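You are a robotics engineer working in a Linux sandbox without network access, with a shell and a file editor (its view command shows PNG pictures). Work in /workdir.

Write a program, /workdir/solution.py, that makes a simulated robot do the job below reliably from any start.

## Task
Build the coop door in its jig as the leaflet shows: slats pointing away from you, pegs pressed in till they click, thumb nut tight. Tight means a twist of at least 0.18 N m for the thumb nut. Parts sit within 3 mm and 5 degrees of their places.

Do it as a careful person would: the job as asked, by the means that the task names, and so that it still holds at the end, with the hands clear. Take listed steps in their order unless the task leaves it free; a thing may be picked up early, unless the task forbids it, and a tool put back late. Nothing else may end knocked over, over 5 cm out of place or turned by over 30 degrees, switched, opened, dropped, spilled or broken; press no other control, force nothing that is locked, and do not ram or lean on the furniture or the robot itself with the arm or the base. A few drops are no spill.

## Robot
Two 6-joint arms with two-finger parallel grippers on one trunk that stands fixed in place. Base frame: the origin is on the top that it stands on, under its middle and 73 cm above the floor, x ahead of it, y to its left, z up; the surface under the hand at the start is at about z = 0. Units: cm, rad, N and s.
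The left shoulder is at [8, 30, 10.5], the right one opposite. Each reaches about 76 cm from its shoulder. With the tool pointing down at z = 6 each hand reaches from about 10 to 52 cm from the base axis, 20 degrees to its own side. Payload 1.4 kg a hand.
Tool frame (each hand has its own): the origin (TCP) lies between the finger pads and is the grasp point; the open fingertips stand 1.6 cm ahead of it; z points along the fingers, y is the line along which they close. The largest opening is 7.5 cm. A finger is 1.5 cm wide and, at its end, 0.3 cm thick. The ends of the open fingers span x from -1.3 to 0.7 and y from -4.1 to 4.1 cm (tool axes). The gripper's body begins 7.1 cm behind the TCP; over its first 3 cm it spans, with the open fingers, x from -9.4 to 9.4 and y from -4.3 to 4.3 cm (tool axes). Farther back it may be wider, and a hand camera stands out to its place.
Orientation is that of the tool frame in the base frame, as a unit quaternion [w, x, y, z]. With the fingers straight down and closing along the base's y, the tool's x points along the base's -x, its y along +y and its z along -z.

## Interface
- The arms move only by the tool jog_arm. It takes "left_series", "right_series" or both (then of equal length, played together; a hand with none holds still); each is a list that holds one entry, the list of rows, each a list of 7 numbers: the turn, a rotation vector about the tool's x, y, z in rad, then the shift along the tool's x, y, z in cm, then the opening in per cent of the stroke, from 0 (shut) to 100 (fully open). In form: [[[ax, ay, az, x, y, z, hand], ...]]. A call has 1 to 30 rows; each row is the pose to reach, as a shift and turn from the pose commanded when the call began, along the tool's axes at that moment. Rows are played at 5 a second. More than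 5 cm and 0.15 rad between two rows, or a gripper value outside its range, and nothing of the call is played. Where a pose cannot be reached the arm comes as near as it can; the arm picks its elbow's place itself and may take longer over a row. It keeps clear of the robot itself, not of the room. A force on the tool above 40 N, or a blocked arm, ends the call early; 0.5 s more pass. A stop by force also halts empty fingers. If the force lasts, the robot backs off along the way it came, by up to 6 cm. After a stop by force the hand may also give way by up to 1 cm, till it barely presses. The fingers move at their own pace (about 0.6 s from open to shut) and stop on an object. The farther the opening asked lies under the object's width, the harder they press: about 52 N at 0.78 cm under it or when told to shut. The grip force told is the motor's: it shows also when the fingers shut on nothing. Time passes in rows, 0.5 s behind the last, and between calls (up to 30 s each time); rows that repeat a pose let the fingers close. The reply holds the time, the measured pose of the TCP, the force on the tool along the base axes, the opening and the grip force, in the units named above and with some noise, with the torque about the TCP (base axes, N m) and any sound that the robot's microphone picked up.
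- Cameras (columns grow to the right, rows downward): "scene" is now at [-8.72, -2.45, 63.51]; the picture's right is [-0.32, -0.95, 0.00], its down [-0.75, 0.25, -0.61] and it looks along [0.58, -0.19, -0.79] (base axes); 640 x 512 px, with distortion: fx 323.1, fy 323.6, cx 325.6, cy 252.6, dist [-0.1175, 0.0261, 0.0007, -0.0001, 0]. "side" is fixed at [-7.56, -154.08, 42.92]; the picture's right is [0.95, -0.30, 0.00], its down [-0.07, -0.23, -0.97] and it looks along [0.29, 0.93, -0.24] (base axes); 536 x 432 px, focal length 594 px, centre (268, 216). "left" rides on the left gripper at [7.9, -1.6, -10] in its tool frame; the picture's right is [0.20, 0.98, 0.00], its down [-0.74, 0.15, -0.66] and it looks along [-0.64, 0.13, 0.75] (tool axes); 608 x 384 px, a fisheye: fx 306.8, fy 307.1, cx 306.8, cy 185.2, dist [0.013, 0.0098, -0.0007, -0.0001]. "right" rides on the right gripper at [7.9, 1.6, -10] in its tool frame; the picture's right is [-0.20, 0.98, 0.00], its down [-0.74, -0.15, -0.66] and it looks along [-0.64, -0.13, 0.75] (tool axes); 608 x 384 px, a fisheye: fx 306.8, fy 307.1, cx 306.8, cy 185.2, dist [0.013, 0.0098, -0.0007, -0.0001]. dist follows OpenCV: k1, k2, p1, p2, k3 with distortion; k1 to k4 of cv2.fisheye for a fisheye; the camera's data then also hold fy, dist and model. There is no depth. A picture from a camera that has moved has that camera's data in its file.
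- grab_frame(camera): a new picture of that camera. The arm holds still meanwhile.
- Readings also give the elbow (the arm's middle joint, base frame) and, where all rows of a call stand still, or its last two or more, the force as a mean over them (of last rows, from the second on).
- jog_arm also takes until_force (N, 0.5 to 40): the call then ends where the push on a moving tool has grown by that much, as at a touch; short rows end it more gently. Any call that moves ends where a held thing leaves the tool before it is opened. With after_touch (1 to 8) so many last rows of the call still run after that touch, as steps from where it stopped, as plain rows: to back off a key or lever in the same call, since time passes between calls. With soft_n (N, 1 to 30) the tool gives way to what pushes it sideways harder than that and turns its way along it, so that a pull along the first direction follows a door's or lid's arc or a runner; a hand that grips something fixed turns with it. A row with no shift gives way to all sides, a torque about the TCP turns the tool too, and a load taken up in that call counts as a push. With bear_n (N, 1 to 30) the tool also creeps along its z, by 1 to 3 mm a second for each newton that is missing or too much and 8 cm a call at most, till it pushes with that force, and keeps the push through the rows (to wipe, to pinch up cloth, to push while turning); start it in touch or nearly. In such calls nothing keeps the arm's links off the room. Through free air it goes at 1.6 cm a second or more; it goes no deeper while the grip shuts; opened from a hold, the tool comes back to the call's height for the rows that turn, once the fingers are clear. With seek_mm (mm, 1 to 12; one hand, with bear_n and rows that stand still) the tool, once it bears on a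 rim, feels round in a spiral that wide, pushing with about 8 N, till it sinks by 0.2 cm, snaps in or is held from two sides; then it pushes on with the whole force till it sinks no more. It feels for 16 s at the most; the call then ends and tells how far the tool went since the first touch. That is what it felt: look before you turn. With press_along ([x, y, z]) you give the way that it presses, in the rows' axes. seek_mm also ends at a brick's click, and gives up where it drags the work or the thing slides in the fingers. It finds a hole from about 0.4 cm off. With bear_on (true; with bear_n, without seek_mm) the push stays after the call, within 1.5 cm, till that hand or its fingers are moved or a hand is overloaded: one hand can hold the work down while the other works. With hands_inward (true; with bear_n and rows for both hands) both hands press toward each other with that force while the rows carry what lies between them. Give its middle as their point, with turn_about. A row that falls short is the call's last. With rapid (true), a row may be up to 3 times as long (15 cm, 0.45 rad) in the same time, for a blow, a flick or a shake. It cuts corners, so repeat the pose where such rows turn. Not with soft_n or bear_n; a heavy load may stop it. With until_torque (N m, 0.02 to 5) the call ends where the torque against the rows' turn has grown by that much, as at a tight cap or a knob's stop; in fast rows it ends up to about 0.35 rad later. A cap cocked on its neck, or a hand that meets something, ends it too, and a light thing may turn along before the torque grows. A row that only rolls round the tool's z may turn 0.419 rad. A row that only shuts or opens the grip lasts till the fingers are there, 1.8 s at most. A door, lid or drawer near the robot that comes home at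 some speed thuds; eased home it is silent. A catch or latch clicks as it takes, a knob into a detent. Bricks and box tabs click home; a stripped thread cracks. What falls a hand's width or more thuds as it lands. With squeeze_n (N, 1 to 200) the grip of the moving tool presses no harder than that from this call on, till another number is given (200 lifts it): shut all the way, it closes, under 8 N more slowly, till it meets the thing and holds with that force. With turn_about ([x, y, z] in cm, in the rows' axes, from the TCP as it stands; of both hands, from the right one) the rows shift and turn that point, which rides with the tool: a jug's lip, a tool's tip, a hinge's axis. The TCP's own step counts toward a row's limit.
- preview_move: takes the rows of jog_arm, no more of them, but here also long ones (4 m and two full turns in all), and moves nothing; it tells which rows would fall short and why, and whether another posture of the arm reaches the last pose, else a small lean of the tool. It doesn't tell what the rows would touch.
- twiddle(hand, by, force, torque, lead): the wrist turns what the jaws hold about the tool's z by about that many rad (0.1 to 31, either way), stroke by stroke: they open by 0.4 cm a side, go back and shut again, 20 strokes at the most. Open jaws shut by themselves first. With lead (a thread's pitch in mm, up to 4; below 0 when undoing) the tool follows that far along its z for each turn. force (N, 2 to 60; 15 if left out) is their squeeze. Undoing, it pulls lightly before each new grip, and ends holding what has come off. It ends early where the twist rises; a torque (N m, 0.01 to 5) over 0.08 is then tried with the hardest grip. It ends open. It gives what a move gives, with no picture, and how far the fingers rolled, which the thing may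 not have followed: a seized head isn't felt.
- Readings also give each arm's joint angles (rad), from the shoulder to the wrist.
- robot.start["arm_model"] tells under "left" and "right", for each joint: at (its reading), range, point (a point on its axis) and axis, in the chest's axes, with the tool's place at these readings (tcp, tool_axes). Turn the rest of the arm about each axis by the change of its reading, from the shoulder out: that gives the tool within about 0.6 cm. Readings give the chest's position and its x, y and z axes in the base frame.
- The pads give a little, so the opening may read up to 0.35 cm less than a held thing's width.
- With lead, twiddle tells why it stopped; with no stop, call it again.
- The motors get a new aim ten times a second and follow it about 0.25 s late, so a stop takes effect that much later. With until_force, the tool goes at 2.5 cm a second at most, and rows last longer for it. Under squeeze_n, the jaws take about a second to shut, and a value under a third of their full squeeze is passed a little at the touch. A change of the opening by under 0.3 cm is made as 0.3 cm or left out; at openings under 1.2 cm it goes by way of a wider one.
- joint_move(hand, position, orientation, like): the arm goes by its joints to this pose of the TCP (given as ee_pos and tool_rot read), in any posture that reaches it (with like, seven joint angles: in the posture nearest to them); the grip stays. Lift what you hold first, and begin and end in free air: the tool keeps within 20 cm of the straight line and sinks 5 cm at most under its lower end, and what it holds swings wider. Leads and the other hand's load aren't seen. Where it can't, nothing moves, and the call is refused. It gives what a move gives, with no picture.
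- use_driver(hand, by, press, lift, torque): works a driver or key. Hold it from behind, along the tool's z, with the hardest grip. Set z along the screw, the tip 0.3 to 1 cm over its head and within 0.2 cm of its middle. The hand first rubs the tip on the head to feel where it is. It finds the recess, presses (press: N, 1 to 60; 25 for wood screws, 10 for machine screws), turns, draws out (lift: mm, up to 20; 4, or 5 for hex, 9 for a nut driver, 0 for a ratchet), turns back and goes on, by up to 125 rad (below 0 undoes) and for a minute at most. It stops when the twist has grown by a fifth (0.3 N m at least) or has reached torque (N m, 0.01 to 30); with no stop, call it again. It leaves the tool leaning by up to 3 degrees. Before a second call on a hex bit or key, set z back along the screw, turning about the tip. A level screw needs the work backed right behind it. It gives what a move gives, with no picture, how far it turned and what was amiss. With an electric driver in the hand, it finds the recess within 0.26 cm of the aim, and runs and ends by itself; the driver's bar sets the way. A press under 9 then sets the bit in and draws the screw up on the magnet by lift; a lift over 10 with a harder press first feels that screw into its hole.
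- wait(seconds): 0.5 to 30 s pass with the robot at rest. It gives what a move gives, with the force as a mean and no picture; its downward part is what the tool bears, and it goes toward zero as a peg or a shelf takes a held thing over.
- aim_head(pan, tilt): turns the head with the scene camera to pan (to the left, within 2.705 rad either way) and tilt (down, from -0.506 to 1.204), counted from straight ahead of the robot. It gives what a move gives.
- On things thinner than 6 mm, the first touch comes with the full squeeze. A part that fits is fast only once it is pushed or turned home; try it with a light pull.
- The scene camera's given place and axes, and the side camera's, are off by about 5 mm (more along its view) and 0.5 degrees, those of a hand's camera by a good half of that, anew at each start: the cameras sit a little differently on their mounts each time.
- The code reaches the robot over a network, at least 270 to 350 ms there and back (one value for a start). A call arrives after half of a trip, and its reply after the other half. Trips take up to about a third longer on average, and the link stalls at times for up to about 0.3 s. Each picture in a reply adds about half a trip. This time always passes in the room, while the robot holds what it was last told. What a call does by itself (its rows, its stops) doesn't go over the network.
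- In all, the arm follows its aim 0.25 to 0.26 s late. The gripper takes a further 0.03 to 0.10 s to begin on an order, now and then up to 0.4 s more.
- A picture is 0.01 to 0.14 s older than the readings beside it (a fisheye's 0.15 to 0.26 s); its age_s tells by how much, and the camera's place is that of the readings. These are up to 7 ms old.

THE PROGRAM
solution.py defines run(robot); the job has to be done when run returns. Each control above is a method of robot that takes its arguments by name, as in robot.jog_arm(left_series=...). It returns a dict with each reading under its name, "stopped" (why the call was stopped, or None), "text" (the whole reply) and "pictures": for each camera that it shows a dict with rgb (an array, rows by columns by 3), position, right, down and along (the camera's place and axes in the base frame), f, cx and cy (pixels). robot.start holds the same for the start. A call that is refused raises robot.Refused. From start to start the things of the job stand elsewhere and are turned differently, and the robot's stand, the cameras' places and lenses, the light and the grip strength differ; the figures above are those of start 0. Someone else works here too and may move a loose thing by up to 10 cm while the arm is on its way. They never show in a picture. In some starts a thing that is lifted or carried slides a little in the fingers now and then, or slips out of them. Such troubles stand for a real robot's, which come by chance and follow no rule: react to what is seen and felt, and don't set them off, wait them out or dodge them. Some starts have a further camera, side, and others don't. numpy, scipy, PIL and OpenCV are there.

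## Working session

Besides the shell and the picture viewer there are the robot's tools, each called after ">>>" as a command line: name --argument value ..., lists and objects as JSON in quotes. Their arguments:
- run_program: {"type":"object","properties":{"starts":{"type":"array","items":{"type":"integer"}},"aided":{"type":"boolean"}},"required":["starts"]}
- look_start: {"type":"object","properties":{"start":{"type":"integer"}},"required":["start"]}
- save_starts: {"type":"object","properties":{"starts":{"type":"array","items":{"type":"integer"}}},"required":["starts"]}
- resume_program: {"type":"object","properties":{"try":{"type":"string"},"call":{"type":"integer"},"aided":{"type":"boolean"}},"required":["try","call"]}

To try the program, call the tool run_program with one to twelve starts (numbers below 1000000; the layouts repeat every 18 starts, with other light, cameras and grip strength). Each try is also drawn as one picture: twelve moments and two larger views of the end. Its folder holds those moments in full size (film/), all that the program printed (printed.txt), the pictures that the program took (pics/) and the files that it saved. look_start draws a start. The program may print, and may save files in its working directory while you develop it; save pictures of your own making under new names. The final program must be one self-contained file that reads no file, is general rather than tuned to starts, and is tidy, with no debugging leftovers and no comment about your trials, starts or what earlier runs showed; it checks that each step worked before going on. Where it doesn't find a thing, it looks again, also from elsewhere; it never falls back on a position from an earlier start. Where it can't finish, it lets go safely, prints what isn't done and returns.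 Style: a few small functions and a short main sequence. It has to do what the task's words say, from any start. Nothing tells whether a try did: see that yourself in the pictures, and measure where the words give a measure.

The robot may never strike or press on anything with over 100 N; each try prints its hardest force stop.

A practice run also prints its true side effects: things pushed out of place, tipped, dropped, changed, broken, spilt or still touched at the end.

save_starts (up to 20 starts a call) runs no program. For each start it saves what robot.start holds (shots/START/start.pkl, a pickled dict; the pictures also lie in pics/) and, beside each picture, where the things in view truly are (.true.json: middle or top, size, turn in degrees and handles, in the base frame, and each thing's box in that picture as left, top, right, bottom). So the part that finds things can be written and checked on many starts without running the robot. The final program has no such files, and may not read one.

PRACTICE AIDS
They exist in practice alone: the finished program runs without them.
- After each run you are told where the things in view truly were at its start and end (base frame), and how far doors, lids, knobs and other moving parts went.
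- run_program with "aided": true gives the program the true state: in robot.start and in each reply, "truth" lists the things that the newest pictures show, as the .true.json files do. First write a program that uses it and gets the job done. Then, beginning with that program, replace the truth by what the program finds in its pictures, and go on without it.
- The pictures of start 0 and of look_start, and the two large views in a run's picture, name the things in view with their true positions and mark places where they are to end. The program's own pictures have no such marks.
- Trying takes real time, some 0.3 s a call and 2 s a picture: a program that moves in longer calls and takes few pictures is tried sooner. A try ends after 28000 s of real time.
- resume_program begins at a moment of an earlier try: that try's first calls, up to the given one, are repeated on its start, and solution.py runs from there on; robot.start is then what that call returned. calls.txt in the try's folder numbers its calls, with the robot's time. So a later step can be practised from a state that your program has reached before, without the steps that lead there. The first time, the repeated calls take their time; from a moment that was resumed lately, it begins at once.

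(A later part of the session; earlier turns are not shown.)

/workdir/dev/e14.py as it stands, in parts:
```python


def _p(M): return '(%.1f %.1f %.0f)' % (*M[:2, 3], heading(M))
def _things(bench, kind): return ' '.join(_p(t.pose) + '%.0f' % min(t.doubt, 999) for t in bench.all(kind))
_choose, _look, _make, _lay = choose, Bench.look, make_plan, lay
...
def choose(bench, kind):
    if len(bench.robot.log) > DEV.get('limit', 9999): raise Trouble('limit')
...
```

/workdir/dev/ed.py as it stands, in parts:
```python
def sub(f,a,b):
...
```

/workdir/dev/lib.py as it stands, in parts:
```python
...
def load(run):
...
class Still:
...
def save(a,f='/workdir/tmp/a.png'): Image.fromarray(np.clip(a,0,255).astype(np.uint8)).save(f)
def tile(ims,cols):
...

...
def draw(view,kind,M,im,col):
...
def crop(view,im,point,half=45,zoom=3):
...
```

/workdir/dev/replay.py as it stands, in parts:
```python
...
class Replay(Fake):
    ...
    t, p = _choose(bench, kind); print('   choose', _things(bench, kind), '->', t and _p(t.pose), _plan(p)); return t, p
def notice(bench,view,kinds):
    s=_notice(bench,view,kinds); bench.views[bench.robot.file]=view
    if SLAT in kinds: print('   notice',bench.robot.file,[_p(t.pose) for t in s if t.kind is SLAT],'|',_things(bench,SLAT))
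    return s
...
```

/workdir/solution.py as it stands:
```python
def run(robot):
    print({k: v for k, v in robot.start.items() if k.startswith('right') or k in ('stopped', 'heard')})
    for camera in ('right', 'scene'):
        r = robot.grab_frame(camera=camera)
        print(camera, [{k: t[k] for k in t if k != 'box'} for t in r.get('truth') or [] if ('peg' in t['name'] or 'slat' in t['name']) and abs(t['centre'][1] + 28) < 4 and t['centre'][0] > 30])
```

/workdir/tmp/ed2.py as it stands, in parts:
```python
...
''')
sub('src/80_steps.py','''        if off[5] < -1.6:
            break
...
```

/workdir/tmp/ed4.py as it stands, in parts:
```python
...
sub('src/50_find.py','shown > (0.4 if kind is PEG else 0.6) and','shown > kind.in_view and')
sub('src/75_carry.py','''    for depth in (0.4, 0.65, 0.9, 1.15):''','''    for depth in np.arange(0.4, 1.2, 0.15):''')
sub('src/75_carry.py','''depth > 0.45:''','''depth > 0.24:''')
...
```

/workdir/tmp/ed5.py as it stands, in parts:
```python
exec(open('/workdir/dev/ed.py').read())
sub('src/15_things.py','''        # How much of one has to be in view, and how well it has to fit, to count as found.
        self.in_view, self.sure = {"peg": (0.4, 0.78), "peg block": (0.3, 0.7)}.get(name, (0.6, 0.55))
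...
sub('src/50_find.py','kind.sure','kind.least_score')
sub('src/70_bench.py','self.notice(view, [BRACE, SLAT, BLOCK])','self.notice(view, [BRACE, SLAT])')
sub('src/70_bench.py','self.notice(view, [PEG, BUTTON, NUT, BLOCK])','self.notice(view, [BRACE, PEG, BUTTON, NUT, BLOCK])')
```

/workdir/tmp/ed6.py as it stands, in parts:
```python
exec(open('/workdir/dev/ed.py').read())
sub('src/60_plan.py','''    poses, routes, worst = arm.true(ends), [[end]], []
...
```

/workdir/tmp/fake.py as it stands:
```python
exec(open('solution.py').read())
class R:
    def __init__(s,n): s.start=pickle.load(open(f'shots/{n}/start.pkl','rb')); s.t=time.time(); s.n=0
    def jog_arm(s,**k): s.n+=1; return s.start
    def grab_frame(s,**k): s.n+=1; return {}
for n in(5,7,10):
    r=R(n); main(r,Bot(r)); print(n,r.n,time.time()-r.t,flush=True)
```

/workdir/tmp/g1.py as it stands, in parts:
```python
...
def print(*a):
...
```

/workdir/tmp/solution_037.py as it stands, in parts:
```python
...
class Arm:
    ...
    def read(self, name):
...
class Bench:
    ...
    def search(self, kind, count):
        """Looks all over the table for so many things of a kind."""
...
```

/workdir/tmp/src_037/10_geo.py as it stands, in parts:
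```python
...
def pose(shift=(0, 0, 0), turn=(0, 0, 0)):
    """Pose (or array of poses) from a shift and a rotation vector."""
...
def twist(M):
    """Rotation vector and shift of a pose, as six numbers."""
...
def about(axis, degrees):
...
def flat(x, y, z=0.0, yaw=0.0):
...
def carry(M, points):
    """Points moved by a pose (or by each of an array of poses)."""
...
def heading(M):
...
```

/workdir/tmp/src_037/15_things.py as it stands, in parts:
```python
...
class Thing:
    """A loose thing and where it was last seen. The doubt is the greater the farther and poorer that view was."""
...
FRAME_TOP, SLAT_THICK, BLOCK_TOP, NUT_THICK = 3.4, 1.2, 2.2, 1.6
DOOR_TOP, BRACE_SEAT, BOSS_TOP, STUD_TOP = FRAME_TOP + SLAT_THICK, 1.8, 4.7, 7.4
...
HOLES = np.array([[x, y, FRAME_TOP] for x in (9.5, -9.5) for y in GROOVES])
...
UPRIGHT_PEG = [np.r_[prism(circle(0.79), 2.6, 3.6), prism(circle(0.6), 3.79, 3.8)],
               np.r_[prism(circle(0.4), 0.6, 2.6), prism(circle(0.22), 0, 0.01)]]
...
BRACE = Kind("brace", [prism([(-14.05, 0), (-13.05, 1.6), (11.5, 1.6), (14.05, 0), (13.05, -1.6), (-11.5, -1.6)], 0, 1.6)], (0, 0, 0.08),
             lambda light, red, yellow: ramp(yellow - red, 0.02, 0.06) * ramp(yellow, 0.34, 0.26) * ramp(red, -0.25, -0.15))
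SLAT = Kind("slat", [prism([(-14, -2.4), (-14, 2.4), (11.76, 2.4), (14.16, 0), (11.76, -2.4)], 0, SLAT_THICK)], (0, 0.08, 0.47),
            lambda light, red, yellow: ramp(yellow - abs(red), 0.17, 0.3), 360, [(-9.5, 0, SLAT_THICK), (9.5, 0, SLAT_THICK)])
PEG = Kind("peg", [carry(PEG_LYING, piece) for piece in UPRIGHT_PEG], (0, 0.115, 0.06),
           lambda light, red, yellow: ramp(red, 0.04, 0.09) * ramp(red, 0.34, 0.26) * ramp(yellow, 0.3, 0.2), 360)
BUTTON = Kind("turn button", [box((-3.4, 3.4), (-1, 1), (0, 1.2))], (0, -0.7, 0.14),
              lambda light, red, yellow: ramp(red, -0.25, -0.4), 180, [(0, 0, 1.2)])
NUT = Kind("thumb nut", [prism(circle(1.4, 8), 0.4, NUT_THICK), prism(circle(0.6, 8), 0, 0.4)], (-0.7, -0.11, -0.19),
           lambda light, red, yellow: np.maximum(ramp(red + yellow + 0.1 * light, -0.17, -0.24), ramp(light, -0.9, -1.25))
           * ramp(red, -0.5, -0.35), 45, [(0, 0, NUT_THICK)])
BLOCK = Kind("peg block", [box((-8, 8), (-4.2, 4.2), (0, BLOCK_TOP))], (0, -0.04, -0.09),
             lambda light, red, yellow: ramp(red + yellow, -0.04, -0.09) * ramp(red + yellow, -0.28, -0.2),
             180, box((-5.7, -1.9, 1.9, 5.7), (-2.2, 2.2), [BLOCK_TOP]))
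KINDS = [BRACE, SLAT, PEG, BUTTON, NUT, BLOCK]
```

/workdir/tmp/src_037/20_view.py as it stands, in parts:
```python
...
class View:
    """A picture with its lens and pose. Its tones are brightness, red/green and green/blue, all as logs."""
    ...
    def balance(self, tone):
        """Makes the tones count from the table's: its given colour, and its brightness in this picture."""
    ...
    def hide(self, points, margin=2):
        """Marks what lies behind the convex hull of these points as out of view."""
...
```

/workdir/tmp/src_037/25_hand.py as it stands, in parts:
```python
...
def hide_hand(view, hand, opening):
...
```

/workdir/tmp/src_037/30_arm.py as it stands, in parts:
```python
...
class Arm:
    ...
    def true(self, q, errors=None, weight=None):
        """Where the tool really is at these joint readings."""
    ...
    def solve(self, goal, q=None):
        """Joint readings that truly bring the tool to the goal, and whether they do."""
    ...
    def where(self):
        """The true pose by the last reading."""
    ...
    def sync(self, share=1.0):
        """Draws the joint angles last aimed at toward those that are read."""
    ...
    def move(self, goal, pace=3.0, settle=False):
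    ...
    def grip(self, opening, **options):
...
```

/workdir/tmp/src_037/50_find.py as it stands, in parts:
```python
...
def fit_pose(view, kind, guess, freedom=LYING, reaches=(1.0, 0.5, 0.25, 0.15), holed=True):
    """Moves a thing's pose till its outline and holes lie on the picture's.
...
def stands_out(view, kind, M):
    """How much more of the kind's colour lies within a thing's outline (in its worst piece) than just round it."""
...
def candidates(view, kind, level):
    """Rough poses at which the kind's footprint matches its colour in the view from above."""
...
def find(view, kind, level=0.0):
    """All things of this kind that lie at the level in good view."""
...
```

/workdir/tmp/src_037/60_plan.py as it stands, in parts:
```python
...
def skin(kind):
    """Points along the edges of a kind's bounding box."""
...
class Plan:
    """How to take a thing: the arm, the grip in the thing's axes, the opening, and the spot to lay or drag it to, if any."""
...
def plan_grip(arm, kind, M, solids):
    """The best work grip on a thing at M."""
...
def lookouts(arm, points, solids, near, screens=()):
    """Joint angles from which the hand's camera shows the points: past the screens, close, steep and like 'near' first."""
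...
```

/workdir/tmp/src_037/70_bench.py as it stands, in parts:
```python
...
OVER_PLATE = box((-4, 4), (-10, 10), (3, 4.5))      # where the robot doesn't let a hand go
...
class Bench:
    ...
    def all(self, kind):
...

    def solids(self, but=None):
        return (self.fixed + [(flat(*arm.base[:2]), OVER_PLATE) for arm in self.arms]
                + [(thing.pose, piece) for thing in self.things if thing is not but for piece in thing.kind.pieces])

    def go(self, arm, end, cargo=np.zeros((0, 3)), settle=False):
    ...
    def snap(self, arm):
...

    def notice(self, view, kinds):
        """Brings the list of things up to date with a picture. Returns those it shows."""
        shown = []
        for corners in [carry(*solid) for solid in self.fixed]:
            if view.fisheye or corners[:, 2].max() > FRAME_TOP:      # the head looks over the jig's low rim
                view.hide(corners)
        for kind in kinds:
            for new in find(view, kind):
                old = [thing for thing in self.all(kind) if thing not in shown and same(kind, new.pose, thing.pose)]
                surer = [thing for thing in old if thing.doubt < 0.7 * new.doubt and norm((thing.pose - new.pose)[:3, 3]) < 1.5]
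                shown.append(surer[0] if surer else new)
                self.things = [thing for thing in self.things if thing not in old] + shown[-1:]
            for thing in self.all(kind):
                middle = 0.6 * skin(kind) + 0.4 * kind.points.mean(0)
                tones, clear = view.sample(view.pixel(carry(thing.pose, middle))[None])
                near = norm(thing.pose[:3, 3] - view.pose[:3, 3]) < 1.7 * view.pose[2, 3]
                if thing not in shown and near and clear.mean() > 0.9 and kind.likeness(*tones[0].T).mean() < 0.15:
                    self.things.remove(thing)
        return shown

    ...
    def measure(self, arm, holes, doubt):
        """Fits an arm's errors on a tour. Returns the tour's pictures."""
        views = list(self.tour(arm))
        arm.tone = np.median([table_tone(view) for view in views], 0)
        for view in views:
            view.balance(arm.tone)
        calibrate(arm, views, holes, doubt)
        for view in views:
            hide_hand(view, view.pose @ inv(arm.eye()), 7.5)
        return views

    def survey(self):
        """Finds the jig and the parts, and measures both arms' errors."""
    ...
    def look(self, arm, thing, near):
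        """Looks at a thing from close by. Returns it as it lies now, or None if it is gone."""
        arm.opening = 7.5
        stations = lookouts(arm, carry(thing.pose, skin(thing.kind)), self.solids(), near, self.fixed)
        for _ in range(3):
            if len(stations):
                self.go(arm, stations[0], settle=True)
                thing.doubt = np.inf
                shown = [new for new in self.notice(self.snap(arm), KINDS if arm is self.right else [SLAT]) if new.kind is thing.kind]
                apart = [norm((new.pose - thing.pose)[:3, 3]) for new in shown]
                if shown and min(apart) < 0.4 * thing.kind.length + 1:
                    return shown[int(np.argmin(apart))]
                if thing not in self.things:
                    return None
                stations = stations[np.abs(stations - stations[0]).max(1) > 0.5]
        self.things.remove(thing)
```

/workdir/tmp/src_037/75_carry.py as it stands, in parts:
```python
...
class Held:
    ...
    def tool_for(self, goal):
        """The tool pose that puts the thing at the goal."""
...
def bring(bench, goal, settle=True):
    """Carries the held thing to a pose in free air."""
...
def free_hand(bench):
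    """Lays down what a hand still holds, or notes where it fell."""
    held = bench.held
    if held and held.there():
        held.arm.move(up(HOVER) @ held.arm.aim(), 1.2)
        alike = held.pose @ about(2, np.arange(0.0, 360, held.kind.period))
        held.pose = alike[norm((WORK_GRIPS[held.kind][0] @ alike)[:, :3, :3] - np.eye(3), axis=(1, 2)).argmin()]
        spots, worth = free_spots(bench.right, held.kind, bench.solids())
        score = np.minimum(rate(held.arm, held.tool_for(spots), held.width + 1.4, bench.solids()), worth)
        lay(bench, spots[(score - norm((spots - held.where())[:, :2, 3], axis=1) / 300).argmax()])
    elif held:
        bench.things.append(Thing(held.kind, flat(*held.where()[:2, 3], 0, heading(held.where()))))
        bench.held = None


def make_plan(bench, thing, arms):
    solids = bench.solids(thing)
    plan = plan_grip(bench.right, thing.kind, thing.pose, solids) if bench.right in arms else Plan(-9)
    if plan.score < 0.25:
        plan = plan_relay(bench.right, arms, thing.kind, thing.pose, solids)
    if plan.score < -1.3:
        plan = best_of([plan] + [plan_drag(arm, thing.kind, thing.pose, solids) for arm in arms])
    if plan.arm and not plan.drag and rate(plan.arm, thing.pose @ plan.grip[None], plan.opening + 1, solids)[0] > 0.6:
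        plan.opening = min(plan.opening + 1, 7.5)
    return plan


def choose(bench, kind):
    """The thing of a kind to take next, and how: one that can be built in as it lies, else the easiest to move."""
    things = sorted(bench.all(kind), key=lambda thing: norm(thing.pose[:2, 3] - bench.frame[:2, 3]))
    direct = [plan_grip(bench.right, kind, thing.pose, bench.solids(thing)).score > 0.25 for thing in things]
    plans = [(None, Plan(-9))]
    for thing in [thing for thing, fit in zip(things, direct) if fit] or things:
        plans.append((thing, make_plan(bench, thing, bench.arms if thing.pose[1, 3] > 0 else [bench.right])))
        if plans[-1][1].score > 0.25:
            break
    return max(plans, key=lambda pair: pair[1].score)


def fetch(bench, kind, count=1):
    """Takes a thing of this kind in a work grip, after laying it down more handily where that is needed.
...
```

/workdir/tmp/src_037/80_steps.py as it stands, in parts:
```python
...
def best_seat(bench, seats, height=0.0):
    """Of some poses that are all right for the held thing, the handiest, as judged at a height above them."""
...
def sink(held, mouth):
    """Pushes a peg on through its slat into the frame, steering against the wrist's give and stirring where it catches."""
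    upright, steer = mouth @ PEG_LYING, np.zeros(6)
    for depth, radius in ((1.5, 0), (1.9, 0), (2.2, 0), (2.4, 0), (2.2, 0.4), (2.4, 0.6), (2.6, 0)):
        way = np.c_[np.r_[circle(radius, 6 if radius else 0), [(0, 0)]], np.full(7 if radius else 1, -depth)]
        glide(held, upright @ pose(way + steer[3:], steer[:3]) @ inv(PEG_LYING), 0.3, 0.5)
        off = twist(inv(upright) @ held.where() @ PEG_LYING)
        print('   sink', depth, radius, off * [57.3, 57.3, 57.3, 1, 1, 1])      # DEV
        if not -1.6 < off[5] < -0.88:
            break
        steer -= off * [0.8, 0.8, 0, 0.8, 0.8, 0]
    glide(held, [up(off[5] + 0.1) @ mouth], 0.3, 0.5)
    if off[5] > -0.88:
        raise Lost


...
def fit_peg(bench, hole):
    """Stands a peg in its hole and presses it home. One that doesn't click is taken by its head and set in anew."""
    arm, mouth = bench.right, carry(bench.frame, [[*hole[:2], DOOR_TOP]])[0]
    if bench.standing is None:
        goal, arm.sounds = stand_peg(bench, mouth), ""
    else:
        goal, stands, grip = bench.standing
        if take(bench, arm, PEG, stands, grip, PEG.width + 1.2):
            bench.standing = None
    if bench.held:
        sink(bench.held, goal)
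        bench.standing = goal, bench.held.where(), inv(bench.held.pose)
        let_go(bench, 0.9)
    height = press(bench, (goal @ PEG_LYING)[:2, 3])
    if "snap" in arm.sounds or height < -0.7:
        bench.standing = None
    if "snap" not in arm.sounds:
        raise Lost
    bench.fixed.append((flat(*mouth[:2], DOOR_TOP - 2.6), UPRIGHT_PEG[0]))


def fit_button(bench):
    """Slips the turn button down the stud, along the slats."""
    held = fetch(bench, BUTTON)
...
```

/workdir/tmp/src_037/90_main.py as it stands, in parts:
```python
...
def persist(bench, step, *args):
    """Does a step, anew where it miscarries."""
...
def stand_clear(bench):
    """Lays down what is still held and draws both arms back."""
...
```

>>> resume_program --try "037_start309" --call 263 --aided true

```text
start 309: the program ran to its end; ended at 939 s after 2 calls; force stops 0; side effects: door peg3 is still touched; picture: runs/040_start309/film.png
truly, at the start (base frame, cm): pointed brace middle [29.2, -42.4, 0.8], turned 4.0 degrees; pointed slat middle [34.1, 5.3, 0.6], turned -90.0 degrees; pointed slat middle [37.7, 14.2, 0.6], turned -88.0 degrees; pointed slat middle [24.3, 22.2, 0.6], turned -88.0 degrees; pointed slat middle [45.1, 33.8, 0.6], turned -77.0 degrees; turn button middle [39.3, -51.5, 0.6], turned 121.0 degrees; wooden peg middle [41.0, -63.7, 0.7], turned 147.0 degrees; wooden peg middle [8.2, -44.9, 0.7], turned -120.0 degrees; wooden peg middle [9.5, -55.1, 0.7], turned 94.0 degrees; wooden peg middle [56.1, -47.1, 0.7], turned -162.0 degrees; wooden peg middle [19.5, -29.4, 0.7], turned 83.0 degrees; wooden peg middle [18.6, -35.1, 0.7], turned -116.0 degrees; wooden peg middle [48.0, -64.2, 0.7], turned -129.0 degrees; wooden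 peg middle [26.3, -71.6, 0.7], turned 161.0 degrees; thumb nut middle [46.5, -58.8, 0.8], turned 107.0 degrees; peg block middle [28.0, -57.5, 1.1], turned -90.0 degrees
truly, at the end (base frame, cm): pointed brace middle [37.1, -19.0, 2.5], turned -58.0 degrees; pointed slat middle [37.1, -28.3, 4.0], turned -90.0 degrees; pointed slat middle [37.1, -22.1, 4.0], turned -90.0 degrees; pointed slat middle [37.0, -15.9, 4.0], turned -90.0 degrees; pointed slat middle [37.1, -9.7, 4.0], turned -90.0 degrees; turn button middle [39.3, -51.5, 0.6], turned 121.0 degrees; wooden peg middle [41.0, -63.7, 0.7], turned 147.0 degrees; wooden peg middle [8.2, -44.9, 0.7], turned -120.0 degrees; wooden peg middle [9.5, -55.1, 0.7], turned 94.0 degrees; wooden peg middle [46.5, -28.3, 5.5], turned -116.0 degrees; wooden peg middle [19.5, -29.4, 0.7], turned 83.0 degrees; wooden peg middle [18.6, -35.1, 0.7], turned -116.0 degrees; wooden peg middle [48.0, -64.2, 0.7], turned -129.0 degrees; wooden peg middle [26.3, -71.6, 0.7], turned 161.0 degrees; thumb nut middle [46.5, -58.8, 0.8], turned 107.0 degrees; door frame middle [37.1, -19.1, 4.3], turned -90.0 degrees
{'stopped': None, 'right_ee_pos': [46.24, -29.16, 7.13], 'right_tool_rot': [-0.2, 0.726, 0.611, 0.245], 'right_wrist_force': [-6.4, 0.9, 4.3], 'right_ft_torque': [0.07, -0.08, -0.03], 'right_gripper_width': 1.43, 'right_grasp_force': 47.5, 'right_joint angles': [-0.318, 0.576, 0.0, 1.536, 1.127, 0.934, 1.395], 'right_elbow': [21.61, -35.1, 32.59], "right joints allow a turn about the tool's z of": [0.524, -3.665]}
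right [{'name': 'pointed slat', 'centre': [37.1, -28.3, 4.0], 'size': [4.8, 28.2, 1.2], 'yaw': -90.0, 'tilt': 0, 'foot_top_z': [3.4, 4.6]}, {'name': 'wooden peg', 'centre': [46.5, -28.3, 5.5], 'size': [1.6, 1.6, 3.8], 'yaw': -116.0, 'tilt': 1, 'foot_top_z': [3.6, 7.4]}]
scene [{'name': 'pointed slat', 'centre': [37.1, -28.3, 4.0], 'size': [4.8, 28.2, 1.2], 'yaw': -90.0, 'tilt': 0, 'foot_top_z': [3.4, 4.6]}, {'name': 'wooden peg', 'centre': [46.5, -28.3, 5.5], 'size': [1.6, 1.6, 3.8], 'yaw': -116.0, 'tilt': 1, 'foot_top_z': [3.6, 7.4]}]
```

```bash
cd /workdir && cp tmp/solution_037.py solution.py && python3 - <<'E'
import glob,re,numpy as np,collections
rows=[]
for f in sorted(glob.glob('runs/0[23]*/out.txt')):
    L=open(f).read().split('\n'); cur=[]
    for i,l in enumerate(L):
        m=re.search(r'sink (\S+) (\S+) \[(.*)\]',l)
        if m: cur.append((float(m[1]),float(m[2]),[float(x) for x in m[3].split()])); last=i
        elif cur and ('press' in l or 'LOST' in l):
            P=[]
            for k in L[i:]:
                if 'press' not in k: break
                P.append(k)
            rows.append((f.split('/')[1],last,cur,P)); cur=[]
print(len(rows),collections.Counter(r[0][:3] for r in rows))
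print(collections.Counter((len(r[2]),r[2][-1][2][5]<-1.6) for r in rows if r[0][:3]>='027'))
for r in rows:
    if r[2][-1][2][5]>-1.6 and r[0][:3]>='026': print(r[0],r[1],[c[2][5] for c in r[2]],'press',len(r[3]),'snap' in ''.join(r[3]))
E
```

```text
122 Counter({'030': 73, '027': 47, '028': 1, '029': 1})
Counter({(3, True): 64, (2, True): 38, (4, True): 8, (6, True): 7, (7, True): 2, (3, False): 2, (5, True): 1})
```

```bash
cd /workdir && python3 - <<'E'
import glob,re,numpy as np,collections
n=0
for f in sorted(glob.glob('runs/0[23]*/out.txt')):
    L=open(f).read().split('\n')
    for i,l in enumerate(L):
        if 'sink 2.6' in l or ('sink 2.4 0.6' in l and n<2):
            if 'sink 2.6' not in l: n+=1; continue
            j=i
            while 'hole' not in L[j] and 'take' not in L[j]: j-=1
            print(f); print('\n'.join(x[:150] for x in L[j:i+4]))
E
grep -h -B8 -A1 'LOST' runs/030*/out.txt | grep -A4 'sink' | cut -c1-150 | head -30
```

```text
runs/027_start21/out.txt
[410]    hole [-0.12 -0.11  0.  ]
[413]    glide [0.05 0.   0.04] [ 0.11  0.14 -0.19] F [5.2, 6.8, -0.1] [-0.1, 0.02, -0.05] 1.45
[414]    glide [0.13 0.04 0.33] [ 0.07  0.23 -0.34] F [3.4, 3.9, 1.7] [-0.02, 0.0, -0.02] 1.45
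[414]    sink 1.5 0 [-0.32  0.23 -0.13 -0.06 -0.14 -1.17]
[415]    glide [0.26 0.02 0.59] [-0.16  1.16 -0.58] F [2.8, 7.8, 6.4] [0.08, 0.08, 0.0] 1.45
[415]    sink 1.9 0 [-0.35  0.98  0.05 -0.14 -0.12 -1.32]
[416]    glide [ 0.39 -0.04  0.81] [-0.26  1.66 -0.84] F [1.4, 5.0, 5.3] [0.08, 0.09, -0.01] 1.45
[416]    sink 2.2 0 [-0.34  0.7   0.1  -0.16 -0.09 -1.41]
[417]    glide [ 0.51 -0.08  0.97] [-0.12  2.05 -0.99] F [1.6, 5.9, 7.2] [0.03, 0.08, -0.03] 1.45
[417]    sink 2.4 0 [-0.19  0.53 -0.07 -0.16 -0.09 -1.46]
[419]    glide [ 0.54 -0.04  0.8 ] [-0.45  2.06 -1.03] F [-3.7, -3.8, 0.5] [-0.03, -0.12, 0.01] 1.45
[419]    sink 2.2 0.4 [-0.15  0.11  0.24 -0.02 -0.07 -1.43]
[421]    glide [ 0.63 -0.11  0.85] [-0.43  1.84 -1.19] F [-2.5, -5.0, 1.0] [-0.05, -0.11, 0.02] 1.45
[421]    sink 2.4 0.6 [-0.18 -0.19  0.19 -0.11 -0.04 -1.57]
[422]    glide [ 0.71 -0.06  0.88] [-0.42  1.94 -1.16] F [3.9, 5.4, 4.0] [0.02, 0.01, -0.03] 1.45
[422]    sink 2.6 0 [-0.01  0.05  0.19 -0.04 -0.1  -1.75]
[423]    glide [0.12 0.08 0.03] [-0.05  0.01 -0.46] F [-1.9, -2.6, -2.8] [-0.06, -0.07, -0.02] 1.45
[430]    press -0.8 [-0.28  0.06  1.05] [6.0, 1.9, 6.1]  270 0
[431]    press -0.5 [-0.16 -0.03  0.83] [1.2, 0.8, 4.9]  270 0
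runs/030_start37/out.txt
[305]    take peg [ 45.67 -21.86   5.05] 109 off [0.1  0.01 0.07] width 1.44
[306]    glide [ 0.14 -0.12  0.18] [-0.1   0.55 -0.26] F [5.3, 4.8, 1.2] [-0.04, 0.01, -0.02] 1.44
[306]    sink 1.5 0 [-0.27  0.55  0.05 -0.17 -0.1  -1.32]
[307]    glide [ 0.26 -0.23  0.54] [-0.52  1.56 -0.54] F [4.4, 4.3, 4.4] [0.09, 0.04, -0.04] 1.44
[307]    sink 1.9 0 [-0.41  1.12  0.41 -0.21 -0.1  -1.38]
[308]    glide [ 0.36 -0.24  0.75] [-0.4   1.84 -0.32] F [-1.5, -0.9, 4.4] [0.03, 0.02, 0.03] 1.44
[308]    sink 2.2 0 [ 0.15  0.51  0.34 -0.1  -0.1  -1.47]
[309]    glide [ 0.43 -0.33  0.88] [-0.69  2.49 -0.52] F [-2.3, 1.3, 4.2] [0.02, -0.05, -0.01] 1.44
[309]    sink 2.4 0 [-0.23  0.75  0.57 -0.15 -0.06 -1.55]
[311]    glide [ 0.48 -0.35  0.71] [-0.58  2.24 -0.71] F [-3.9, -3.4, 2.2] [-0.08, -0.09, 0.02] 1.44
[311]    sink 2.2 0.4 [-0.21 -0.1   0.43 -0.05 -0.06 -1.52]
[313]    glide [ 0.51 -0.4   0.86] [-0.77  2.38 -0.65] F [-2.8, -1.3, 3.0] [-0.04, -0.08, 0.0] 1.43
[313]    sink 2.4 0.6 [-0.02  0.12  0.63 -0.07 -0.02 -1.57]
[314]    glide [ 0.56 -0.52  1.01] [-0.71  3.17 -0.81] F [0.2, 0.8, 4.4] [-0.04, -0.05, 0.0] 1.43
[314]    sink 2.6 0 [-0.15  0.81  0.54 -0.17 -0.01 -1.63]
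[315]    glide [ 0.07 -0.01  0.11] [-0.05  0.26 -0.06] F [-3.5, -3.7, 0.0] [-0.03, -0.02, 0.0] 1.43
[321]    press -0.8 [-0.15 -0.1   0.83] [3.6, 1.1, 1.3]  120 0
[322]    press -0.5 [-0.14 -0.11  0.72] [5.0, 1.7, 8.0]  120 0
```

```bash
cd /workdir && export OMP_NUM_THREADS=1 && cat > tmp/h5.py <<'E'
exec(open('/workdir/dev/replay.py').read().rsplit('if __name__',1)[0])
_print=print
def print(*a):
    if any(w in str(a[0]) for w in ('calib','hole','hold peg','take peg','!!','inspect')): _print(*a)
def sink(held,mouth):
    arm=held.arm; upright=mouth@PEG_LYING; _print('upright',upright[:3,3],'frame',b.frame[:2,3],'tool yaw',heading(held.tool_for(mouth))+180)
    for p,q in (([46.24,-29.16,7.13],[-0.2,0.726,0.611,0.245]),([46.28,-29.1,7.48],[-0.198,0.724,0.614,0.247])):
        arm.reply=dict(right_ee_pos=p,right_tool_rot=q); _print(twist(inv(upright)@held.where()@PEG_LYING)*[57.3,57.3,57.3,1,1,1])
    raise KeyboardInterrupt
r=Replay(309,'037_start309',400); b=Bench(r)
try:
    for st in STEPS: persist(b,*st[1:])
except KeyboardInterrupt as e: _print('end',e)
E
python3 tmp/h5.py
```

```text
   calib left 43 7 8 [0.18 0.39] [-0.27  0.2  -0.08 -3.6  -0.6   5.44] [-0.81  0.35  0.12]
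   calib right 127 8 8 [0.36 0.68] [-0.26  0.37  0.36  0.66 -0.77 -0.02] [ 1.67 -0.17 -0.28]
   inspect brace ['0.84', '0.65'] [ 0.    0.   -0.03  0.04  0.08  0.  ]
   inspect slat ['0.96'] [ 0.    0.    0.27 -0.04  0.06  0.  ]
   inspect slat ['0.98'] [ 0.    0.    0.13 -0.05 -0.01  0.  ]
   !! out of step 214_right 0.7
   inspect slat ['0.98'] [ 0.    0.    0.1  -0.06  0.02  0.  ]
   inspect slat ['0.96'] [ 0.    0.    0.06  0.05 -0.01  0.  ]
   hole [-0.02  0.02 -0.  ]
upright [ 47.59 -28.51   4.6 ] frame [ 38.12 -19.12] tool yaw 260.0
[-0.07  0.77 -0.29 -0.1   0.1  -1.46]
[ 0.35  0.79 -0.01 -0.16  0.15 -1.11]
end 
```

```bash
cd /workdir && export OMP_NUM_THREADS=1 && python3 - <<'E'
exec(open('dev/ed.py').read())
B='src/70_bench.py'
sub(B,'''    def solids(self, but=None):
        return (self.fixed + [(flat(*arm.base[:2]), OVER_PLATE) for arm in self.arms]
                + [(thing.pose, piece) for thing in self.things if thing is not but for piece in thing.kind.pieces])
''','''    def level(self, M):
        """The height at which a thing lies at this place: on the door's slats or on the table."""
        return DOOR_TOP * (np.abs((inv(self.frame) @ M)[:2, 3]) < [14, 12]).all()

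    def solids(self, but=None):
        """What the arms keep clear of, but for one thing. What bears that one counts as lower, to let the fingers down to it."""
        level = but.pose[2, 3] if but else 0
        return ([(up(-0.9 * (carry(M, corners)[:, 2].max() < level + 0.05)) @ M, corners) for M, corners in self.fixed]
                + [(flat(*arm.base[:2]), OVER_PLATE) for arm in self.arms]
                + [(thing.pose, piece) for thing in self.things if thing is not but for piece in thing.kind.pieces])
''')
sub(B,'''    def notice(self, view, kinds):
        """Brings the list of things up to date with a picture. Returns those it shows."""
        shown = []
        for corners in [carry(*solid) for solid in self.fixed]:
            if view.fisheye or corners[:, 2].max() > FRAME_TOP:      # the head looks over the jig's low rim
                view.hide(corners)
        for kind in kinds:
            for new in find(view, kind):
''','''    def notice(self, view, kinds, level=0.0):
        """Brings the list of things up to date with what a picture shows at a level. Returns those things."""
        shown, lowest = [], level + 0.05 if view.fisheye else FRAME_TOP      # the head looks over the jig's low rim
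        for corners in [carry(*solid) for solid in self.fixed]:
            if corners[:, 2].max() > lowest:
                view.hide(corners)
        for kind in kinds:
            for new in [new for new in find(view, kind, level) if self.level(new.pose) == level]:
''')
sub(B,'''                hide_hand(view, view.pose @ inv(arm.eye()), 7.5)
                self.notice(view, KINDS)
''','''                hide_hand(view, view.pose @ inv(arm.eye()), 7.5)
                self.notice(view, [kind] if kind in SMALL else [], DOOR_TOP)
                self.notice(view, KINDS)
''')
sub(B,'''        stations = lookouts(arm, carry(thing.pose, skin(thing.kind)), self.solids(), near, self.fixed)
''','''        stations = lookouts(arm, carry(thing.pose, skin(thing.kind)), self.solids(), near, self.fixed)
        level = self.level(thing.pose) if thing.kind in SMALL else 0
        kinds = KINDS if arm is self.right and not level else [thing.kind]
''')
sub(B,"self.notice(self.snap(arm), KINDS if arm is self.right else [SLAT])","self.notice(self.snap(arm), kinds, level)")
sub('src/15_things.py',"KINDS = [BRACE, SLAT, PEG, BUTTON, NUT, BLOCK]\n","SMALL = [PEG, BUTTON, NUT]\nKINDS = [BRACE, SLAT, *SMALL, BLOCK]\n")
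C='src/75_carry.py'
sub(C,'''        bench.things.append(Thing(held.kind, flat(*held.where()[:2, 3], 0, heading(held.where()))))
''','''        level = bench.level(held.where()) if held.kind in SMALL else 0
        bench.things.append(Thing(held.kind, flat(*held.where()[:2, 3], level, heading(held.where()))))
''')
sub(C,'''    solids = bench.solids(thing)
    plan = plan_grip(bench.right, thing.kind, thing.pose, solids) if bench.right in arms else Plan(-9)
''','''    solids, on_table = bench.solids(thing), thing.pose[2, 3] < 1
    plan = plan_grip(bench.right, thing.kind, thing.pose, solids) if bench.right in arms and on_table else Plan(-9)
''')
sub(C,'''    """The thing of a kind to take next, and how: one that can be built in as it lies, else the easiest to move."""
    things = sorted(bench.all(kind), key=lambda thing: norm(thing.pose[:2, 3] - bench.frame[:2, 3]))
    direct = [plan_grip(bench.right, kind, thing.pose, bench.solids(thing)).score > 0.25 for thing in things]
    plans = [(None, Plan(-9))]
    for thing in [thing for thing, fit in zip(things, direct) if fit] or things:
''','''    """The thing of a kind to take next, and how: one fallen on the door, one that can be built in as it lies, or the easiest to move."""
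    things = sorted(bench.all(kind), key=lambda thing: norm(thing.pose[:2, 3] - bench.frame[:2, 3]))
    fallen = [thing for thing in things if thing.pose[2, 3] > 1]
    direct = [thing for thing in things if plan_grip(bench.right, kind, thing.pose, bench.solids(thing)).score > 0.25]
    plans = [(None, Plan(-9))]
    for thing in fallen or direct or things:
''')
S='src/80_steps.py'
sub(S,'''    if off[5] > -0.88:
        raise Lost
''','''    if off[5] > -1.55:
        held.arm.barred = np.r_[held.arm.barred, [held.arm.q]]
        raise Lost
''')
sub(S,'''    if "snap" in arm.sounds or height < -0.7:
        bench.standing = None
    if "snap" not in arm.sounds:
        raise Lost
''','''    if "snap" not in arm.sounds:
        if height < -0.7:
            bench.standing = None
            bench.things.append(Thing(PEG, flat(*mouth)))
        raise Lost
    bench.standing = None
''')
E
cat >> tmp/h5.py <<'E'
pickle.dump(dict(frame=b.frame,fixed=b.fixed,things=[(KINDS.index(t.kind),t.pose,t.doubt) for t in b.things],arms=[dict(errors=a.errors,tone=a.tone,q=a.q) for a in b.arms],start=r.start),open('/workdir/tmp/s309.pkl','wb'))
E
sed -i 's/def notice(bench,view,kinds):/def notice(bench,view,kinds,level=0.):/; s/s=_notice(bench,view,kinds);/s=_notice(bench,view,kinds,level);/' dev/replay.py; python3 tmp/h5.py | tail -3
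cat > tmp/h6.py <<'E'
exec(open('/workdir/dev/lib.py').read())
S=pickle.load(open('tmp/s309.pkl','rb')); ims=[]
for name,fitted,w in [('305',0,1.45),('374',0,1.45),('412',1,7.5),('433',1,1.45),('476',2,1.45),('545',3,1.45),('772',7,1.45)]+[(str(n),7,7.5) for n in (799,801,803,806,809,812,815,817)]:
    b=Bench(Still(S['start'])); b.frame=S['frame']; b.fixed=list(S['fixed'])+[(b.frame@flat(*h[:2],DOOR_TOP-2.6),UPRIGHT_PEG[0]) for h in HOLES[:fitted]]
    a=b.right; a.__dict__.update(S['arms'][0]); f=f'runs/037_start309/pics/{name}_right'
    p=json.load(open(f+'.json')); p['rgb']=np.array(Image.open(f+'.png').convert('RGB')); v=View(p)
    hand=v.pose@inv(a.mount); a.errors=np.zeros(30); q=a.solve(hand)[0]; a.errors=S['arms'][0]['errors']; v.pose=a.true(q)@a.eye(); v.balance(a.tone); hide_hand(v,v.pose@inv(a.eye()),w)
    got=b.notice(v,SMALL,DOOR_TOP); print(name,[(t.kind.name,t.pose[:3,3].round(1),round(heading(t.pose)),round((norm(t.pose[:3,3]-v.pose[:3,3])/t.doubt)**(1/3),2)) for t in got])
    P=b.frame@flat(9.9,-7.9,DOOR_TOP)
    for g in candidates(v,PEG,DOOR_TOP):
        if norm((g-P)[:2,3])<3:
            for turn in (0.,180.):
                M,sh,ag=fit_pose(v,PEG,g@about(2,turn)); print('    ',M[:2,3],round(heading(M)),'shown %.2f agreed %.2f out %.2f'%(sh,ag,stands_out(v,PEG,M)))
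    im=v.rgb.copy(); im[v.clear==0]*=[.6,.6,1]
    for t in got: draw(v,t.kind,t.pose,im,(0,255,0))
    ims.append(crop(v,im,P[:3,3],50,3))
save(tile(ims,5))
E
python3 tmp/h6.py
```

```text
[-0.07  0.77 -0.29 -0.1   0.1  -1.46]
[ 0.35  0.79 -0.01 -0.16  0.15 -1.11]
end 
305 []
374 [('peg', array([ 48.3, -27.8,   4.6]), -136, np.float64(0.89))]
     [ 48.26 -27.78] -136 shown 1.00 agreed 0.97 out 0.80
     [ 48.47 -27.67] 60 shown 1.00 agreed 0.45 out 0.25
     [ 50.02 -25.78] -151 shown 1.00 agreed 0.36 out 0.43
     [ 49.96 -25.84] 52 shown 1.00 agreed 0.71 out 0.53
412 []
433 [('peg', array([ 48.1, -27.1,   4.6]), -163, np.float64(0.88)), ('peg', array([ 25.6, -13.1,   4.6]), -170, np.float64(0.85))]
     [ 48.14 -27.13] -163 shown 0.87 agreed 0.96 out 0.81
     [ 48.38 -27.24] 18 shown 0.70 agreed 0.64 out 0.57
476 []
545 []
772 []
799 []
801 []
803 []
806 []
     [ 47.34 -27.  ] -131 shown 0.87 agreed 0.26 out 0.27
     [ 48.02 -27.13] 37 shown 0.63 agreed 0.56 out 0.56
809 []
812 []
815 []
817 []
```

View /workdir/tmp/a.png

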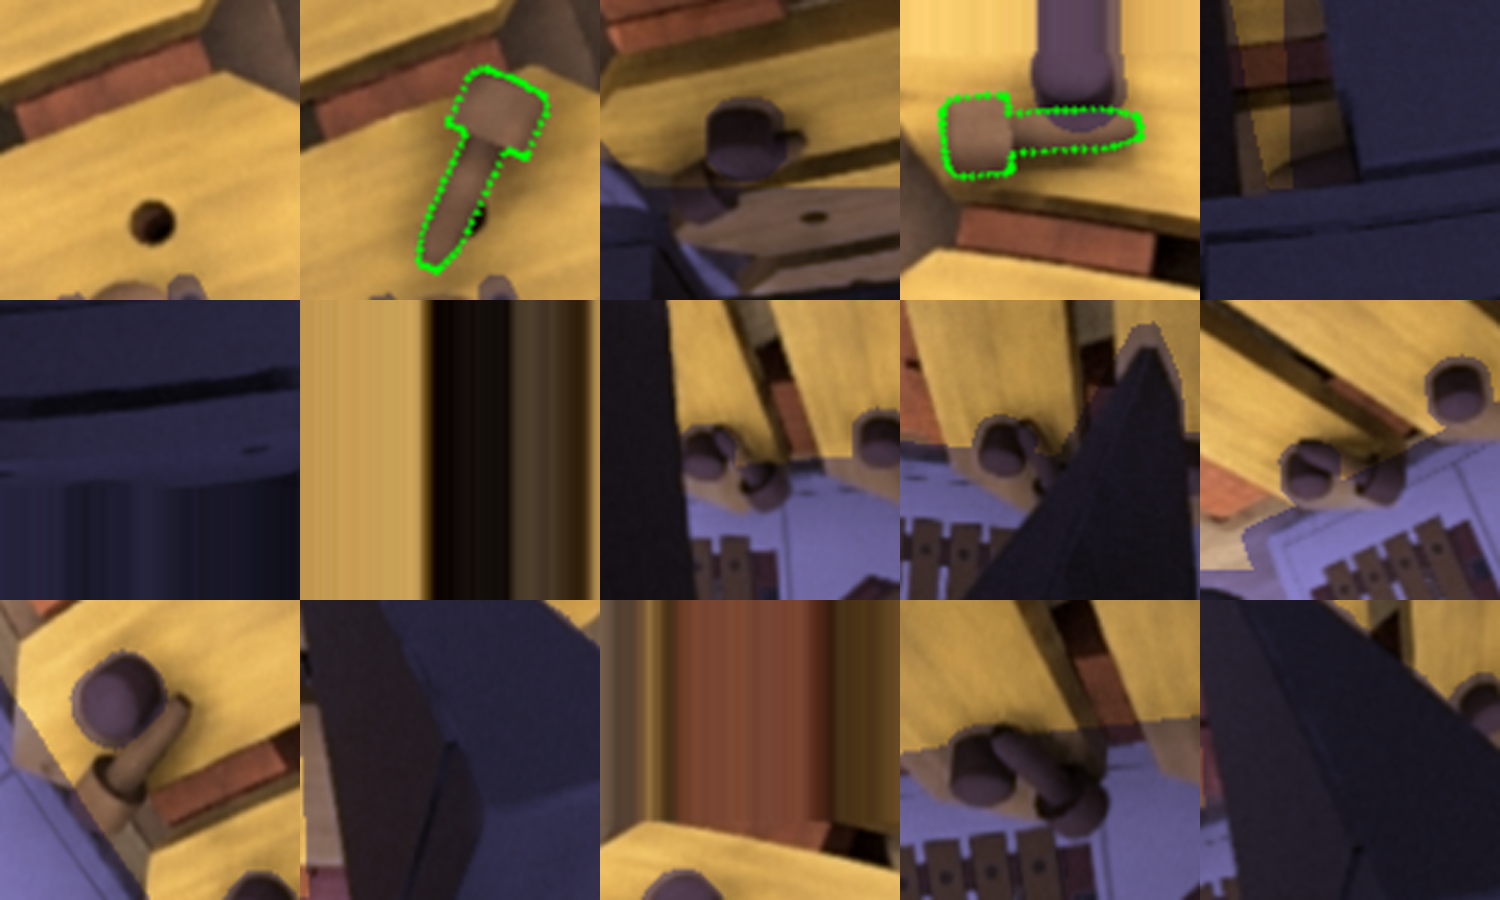

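```bash
cd /workdir && export OMP_NUM_THREADS=1 && python3 - <<'E'
exec(open('dev/ed.py').read())
C='src/75_carry.py'
sub(C,"for thing in fallen or direct or things:","for thing in fallen + (direct or things):")
sub(C,'''        if plans[-1][1].score > 0.25:
            break
''','''        if plans[-1][1].score > (-3 if thing in fallen else 0.25):
            return plans[-1]
''')
E
cat > dev/e16.py <<'E'


def look(bench, arm, thing, near):
    t = _look(bench, arm, thing, near); print('   look', arm.side, _p(thing.pose), thing.pose[2, 3], '->', t and _p(t.pose), '|', [_p(x.pose) for x in bench.things if x.pose[2, 3] > 1])
    print('      truth', [(*x['centre'], x['yaw'] , x['tilt']) for x in bench.robot.truth or [] if thing.kind.name in x['name'] and x['centre'][2] > 1.5 and x['tilt'] > 5], 'frame', bench.frame[:2, 3] - [37, -19]); return t
Bench.look = look
def drop(bench, x, y, z):
    held = fetch(bench, PEG); goal = best_seat(bench, bench.frame @ flat(x, y, DOOR_TOP + z, np.arange(0, 360, 10.0)) @ inv(PEG_LYING))
    bring(bench, goal, False)
    try: held.arm.grip(3)
    except Lost: pass
    held.arm.grip(0); print('DROPPED at', x, y)
def run(robot):
    import pickle
    S = pickle.load(open('/workdir/tmp/s309.pkl', 'rb')); now = robot.start; robot.start = S['start']
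    bench = Bench(robot); bench.frame, bench.fixed = S['frame'], S['fixed']; bench.things = [Thing(KINDS[k], M, d) for k, M, d in S['things']]
    for a, s in zip(bench.arms, S['arms']): a.__dict__.update(s); a.reply = now; a.sync(); a.sync()
    bench.right.opening = 0
    bench.things.append(Thing(PEG, bench.frame @ flat(*HOLES[0][:2], DOOR_TOP)))
    for i, hole in enumerate(HOLES):
        print('STEP peg', i + 1)
        try:
            if 0 < i < 7: persist(bench, drop, *hole[:2] + np.array([[1.5, -1], [-3, 1], [0, -2.5], [2, 0.5], [5, -3], [-1, 2]][i - 1]), 0.9)
            persist(bench, fit_peg, hole)
        except Trouble as e: print('TROUBLE', e); _print('TROUBLE', i + 1, e); break
    stand_clear(bench)
E
dev/build.sh dev/rs.py dev/e14.py dev/e16.py
```

```text
1677 solution.py
```

>>> resume_program --try "037_start309" --call 300 --aided true

```text
start 309: the program ran to its end; ended at 3097 s after 591 calls; force stops 0; side effects: none; picture: runs/041_start309/film.png
truly, at the start (base frame, cm): pointed brace middle [29.2, -42.4, 0.8], turned 4.0 degrees; pointed slat middle [34.1, 5.3, 0.6], turned -90.0 degrees; pointed slat middle [37.7, 14.2, 0.6], turned -88.0 degrees; pointed slat middle [24.3, 22.2, 0.6], turned -88.0 degrees; pointed slat middle [45.1, 33.8, 0.6], turned -77.0 degrees; turn button middle [39.3, -51.5, 0.6], turned 121.0 degrees; wooden peg middle [41.0, -63.7, 0.7], turned 147.0 degrees; wooden peg middle [8.2, -44.9, 0.7], turned -120.0 degrees; wooden peg middle [9.5, -55.1, 0.7], turned 94.0 degrees; wooden peg middle [56.1, -47.1, 0.7], turned -162.0 degrees; wooden peg middle [19.5, -29.4, 0.7], turned 83.0 degrees; wooden peg middle [18.6, -35.1, 0.7], turned -116.0 degrees; wooden peg middle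 [48.0, -64.2, 0.7], turned -129.0 degrees; wooden peg middle [26.3, -71.6, 0.7], turned 161.0 degrees; thumb nut middle [46.5, -58.8, 0.8], turned 107.0 degrees; peg block middle [28.0, -57.5, 1.1], turned -90.0 degrees
truly, at the end (base frame, cm): pointed brace middle [37.1, -19.0, 2.5], turned -58.0 degrees; pointed slat middle [37.2, -28.3, 4.0], turned -90.0 degrees; pointed slat middle [37.1, -22.1, 4.0], turned -90.0 degrees; pointed slat middle [37.2, -15.9, 4.0], turned -90.0 degrees; pointed slat middle [37.1, -9.7, 4.0], turned -90.0 degrees; turn button middle [39.3, -51.5, 0.6], turned 121.0 degrees; wooden peg middle [46.5, -22.1, 4.0], turned 102.0 degrees; wooden peg middle [53.3, -27.9, 0.7], turned -178.0 degrees; wooden peg middle [46.5, -15.9, 4.0], turned -134.0 degrees; wooden peg middle [46.6, -28.3, 4.0], turned 36.0 degrees; wooden peg middle [32.3, -25.4, 4.1], turned -160.0 degrees; wooden peg middle [27.6, -28.4, 4.0], turned -135.0 degrees; wooden peg middle [53.0, -9.0, 0.7], turned -20.0 degrees; wooden peg middle [46.5, -9.7, 4.0], turned 145.0 degrees; thumb nut middle [46.5, -58.8, 0.8], turned 107.0 degrees; peg block middle [28.0, -57.5, 1.1], turned -90.0 degrees
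TROUBLE 6 no peg is to be found within reach
calls 591 cpu 172
```

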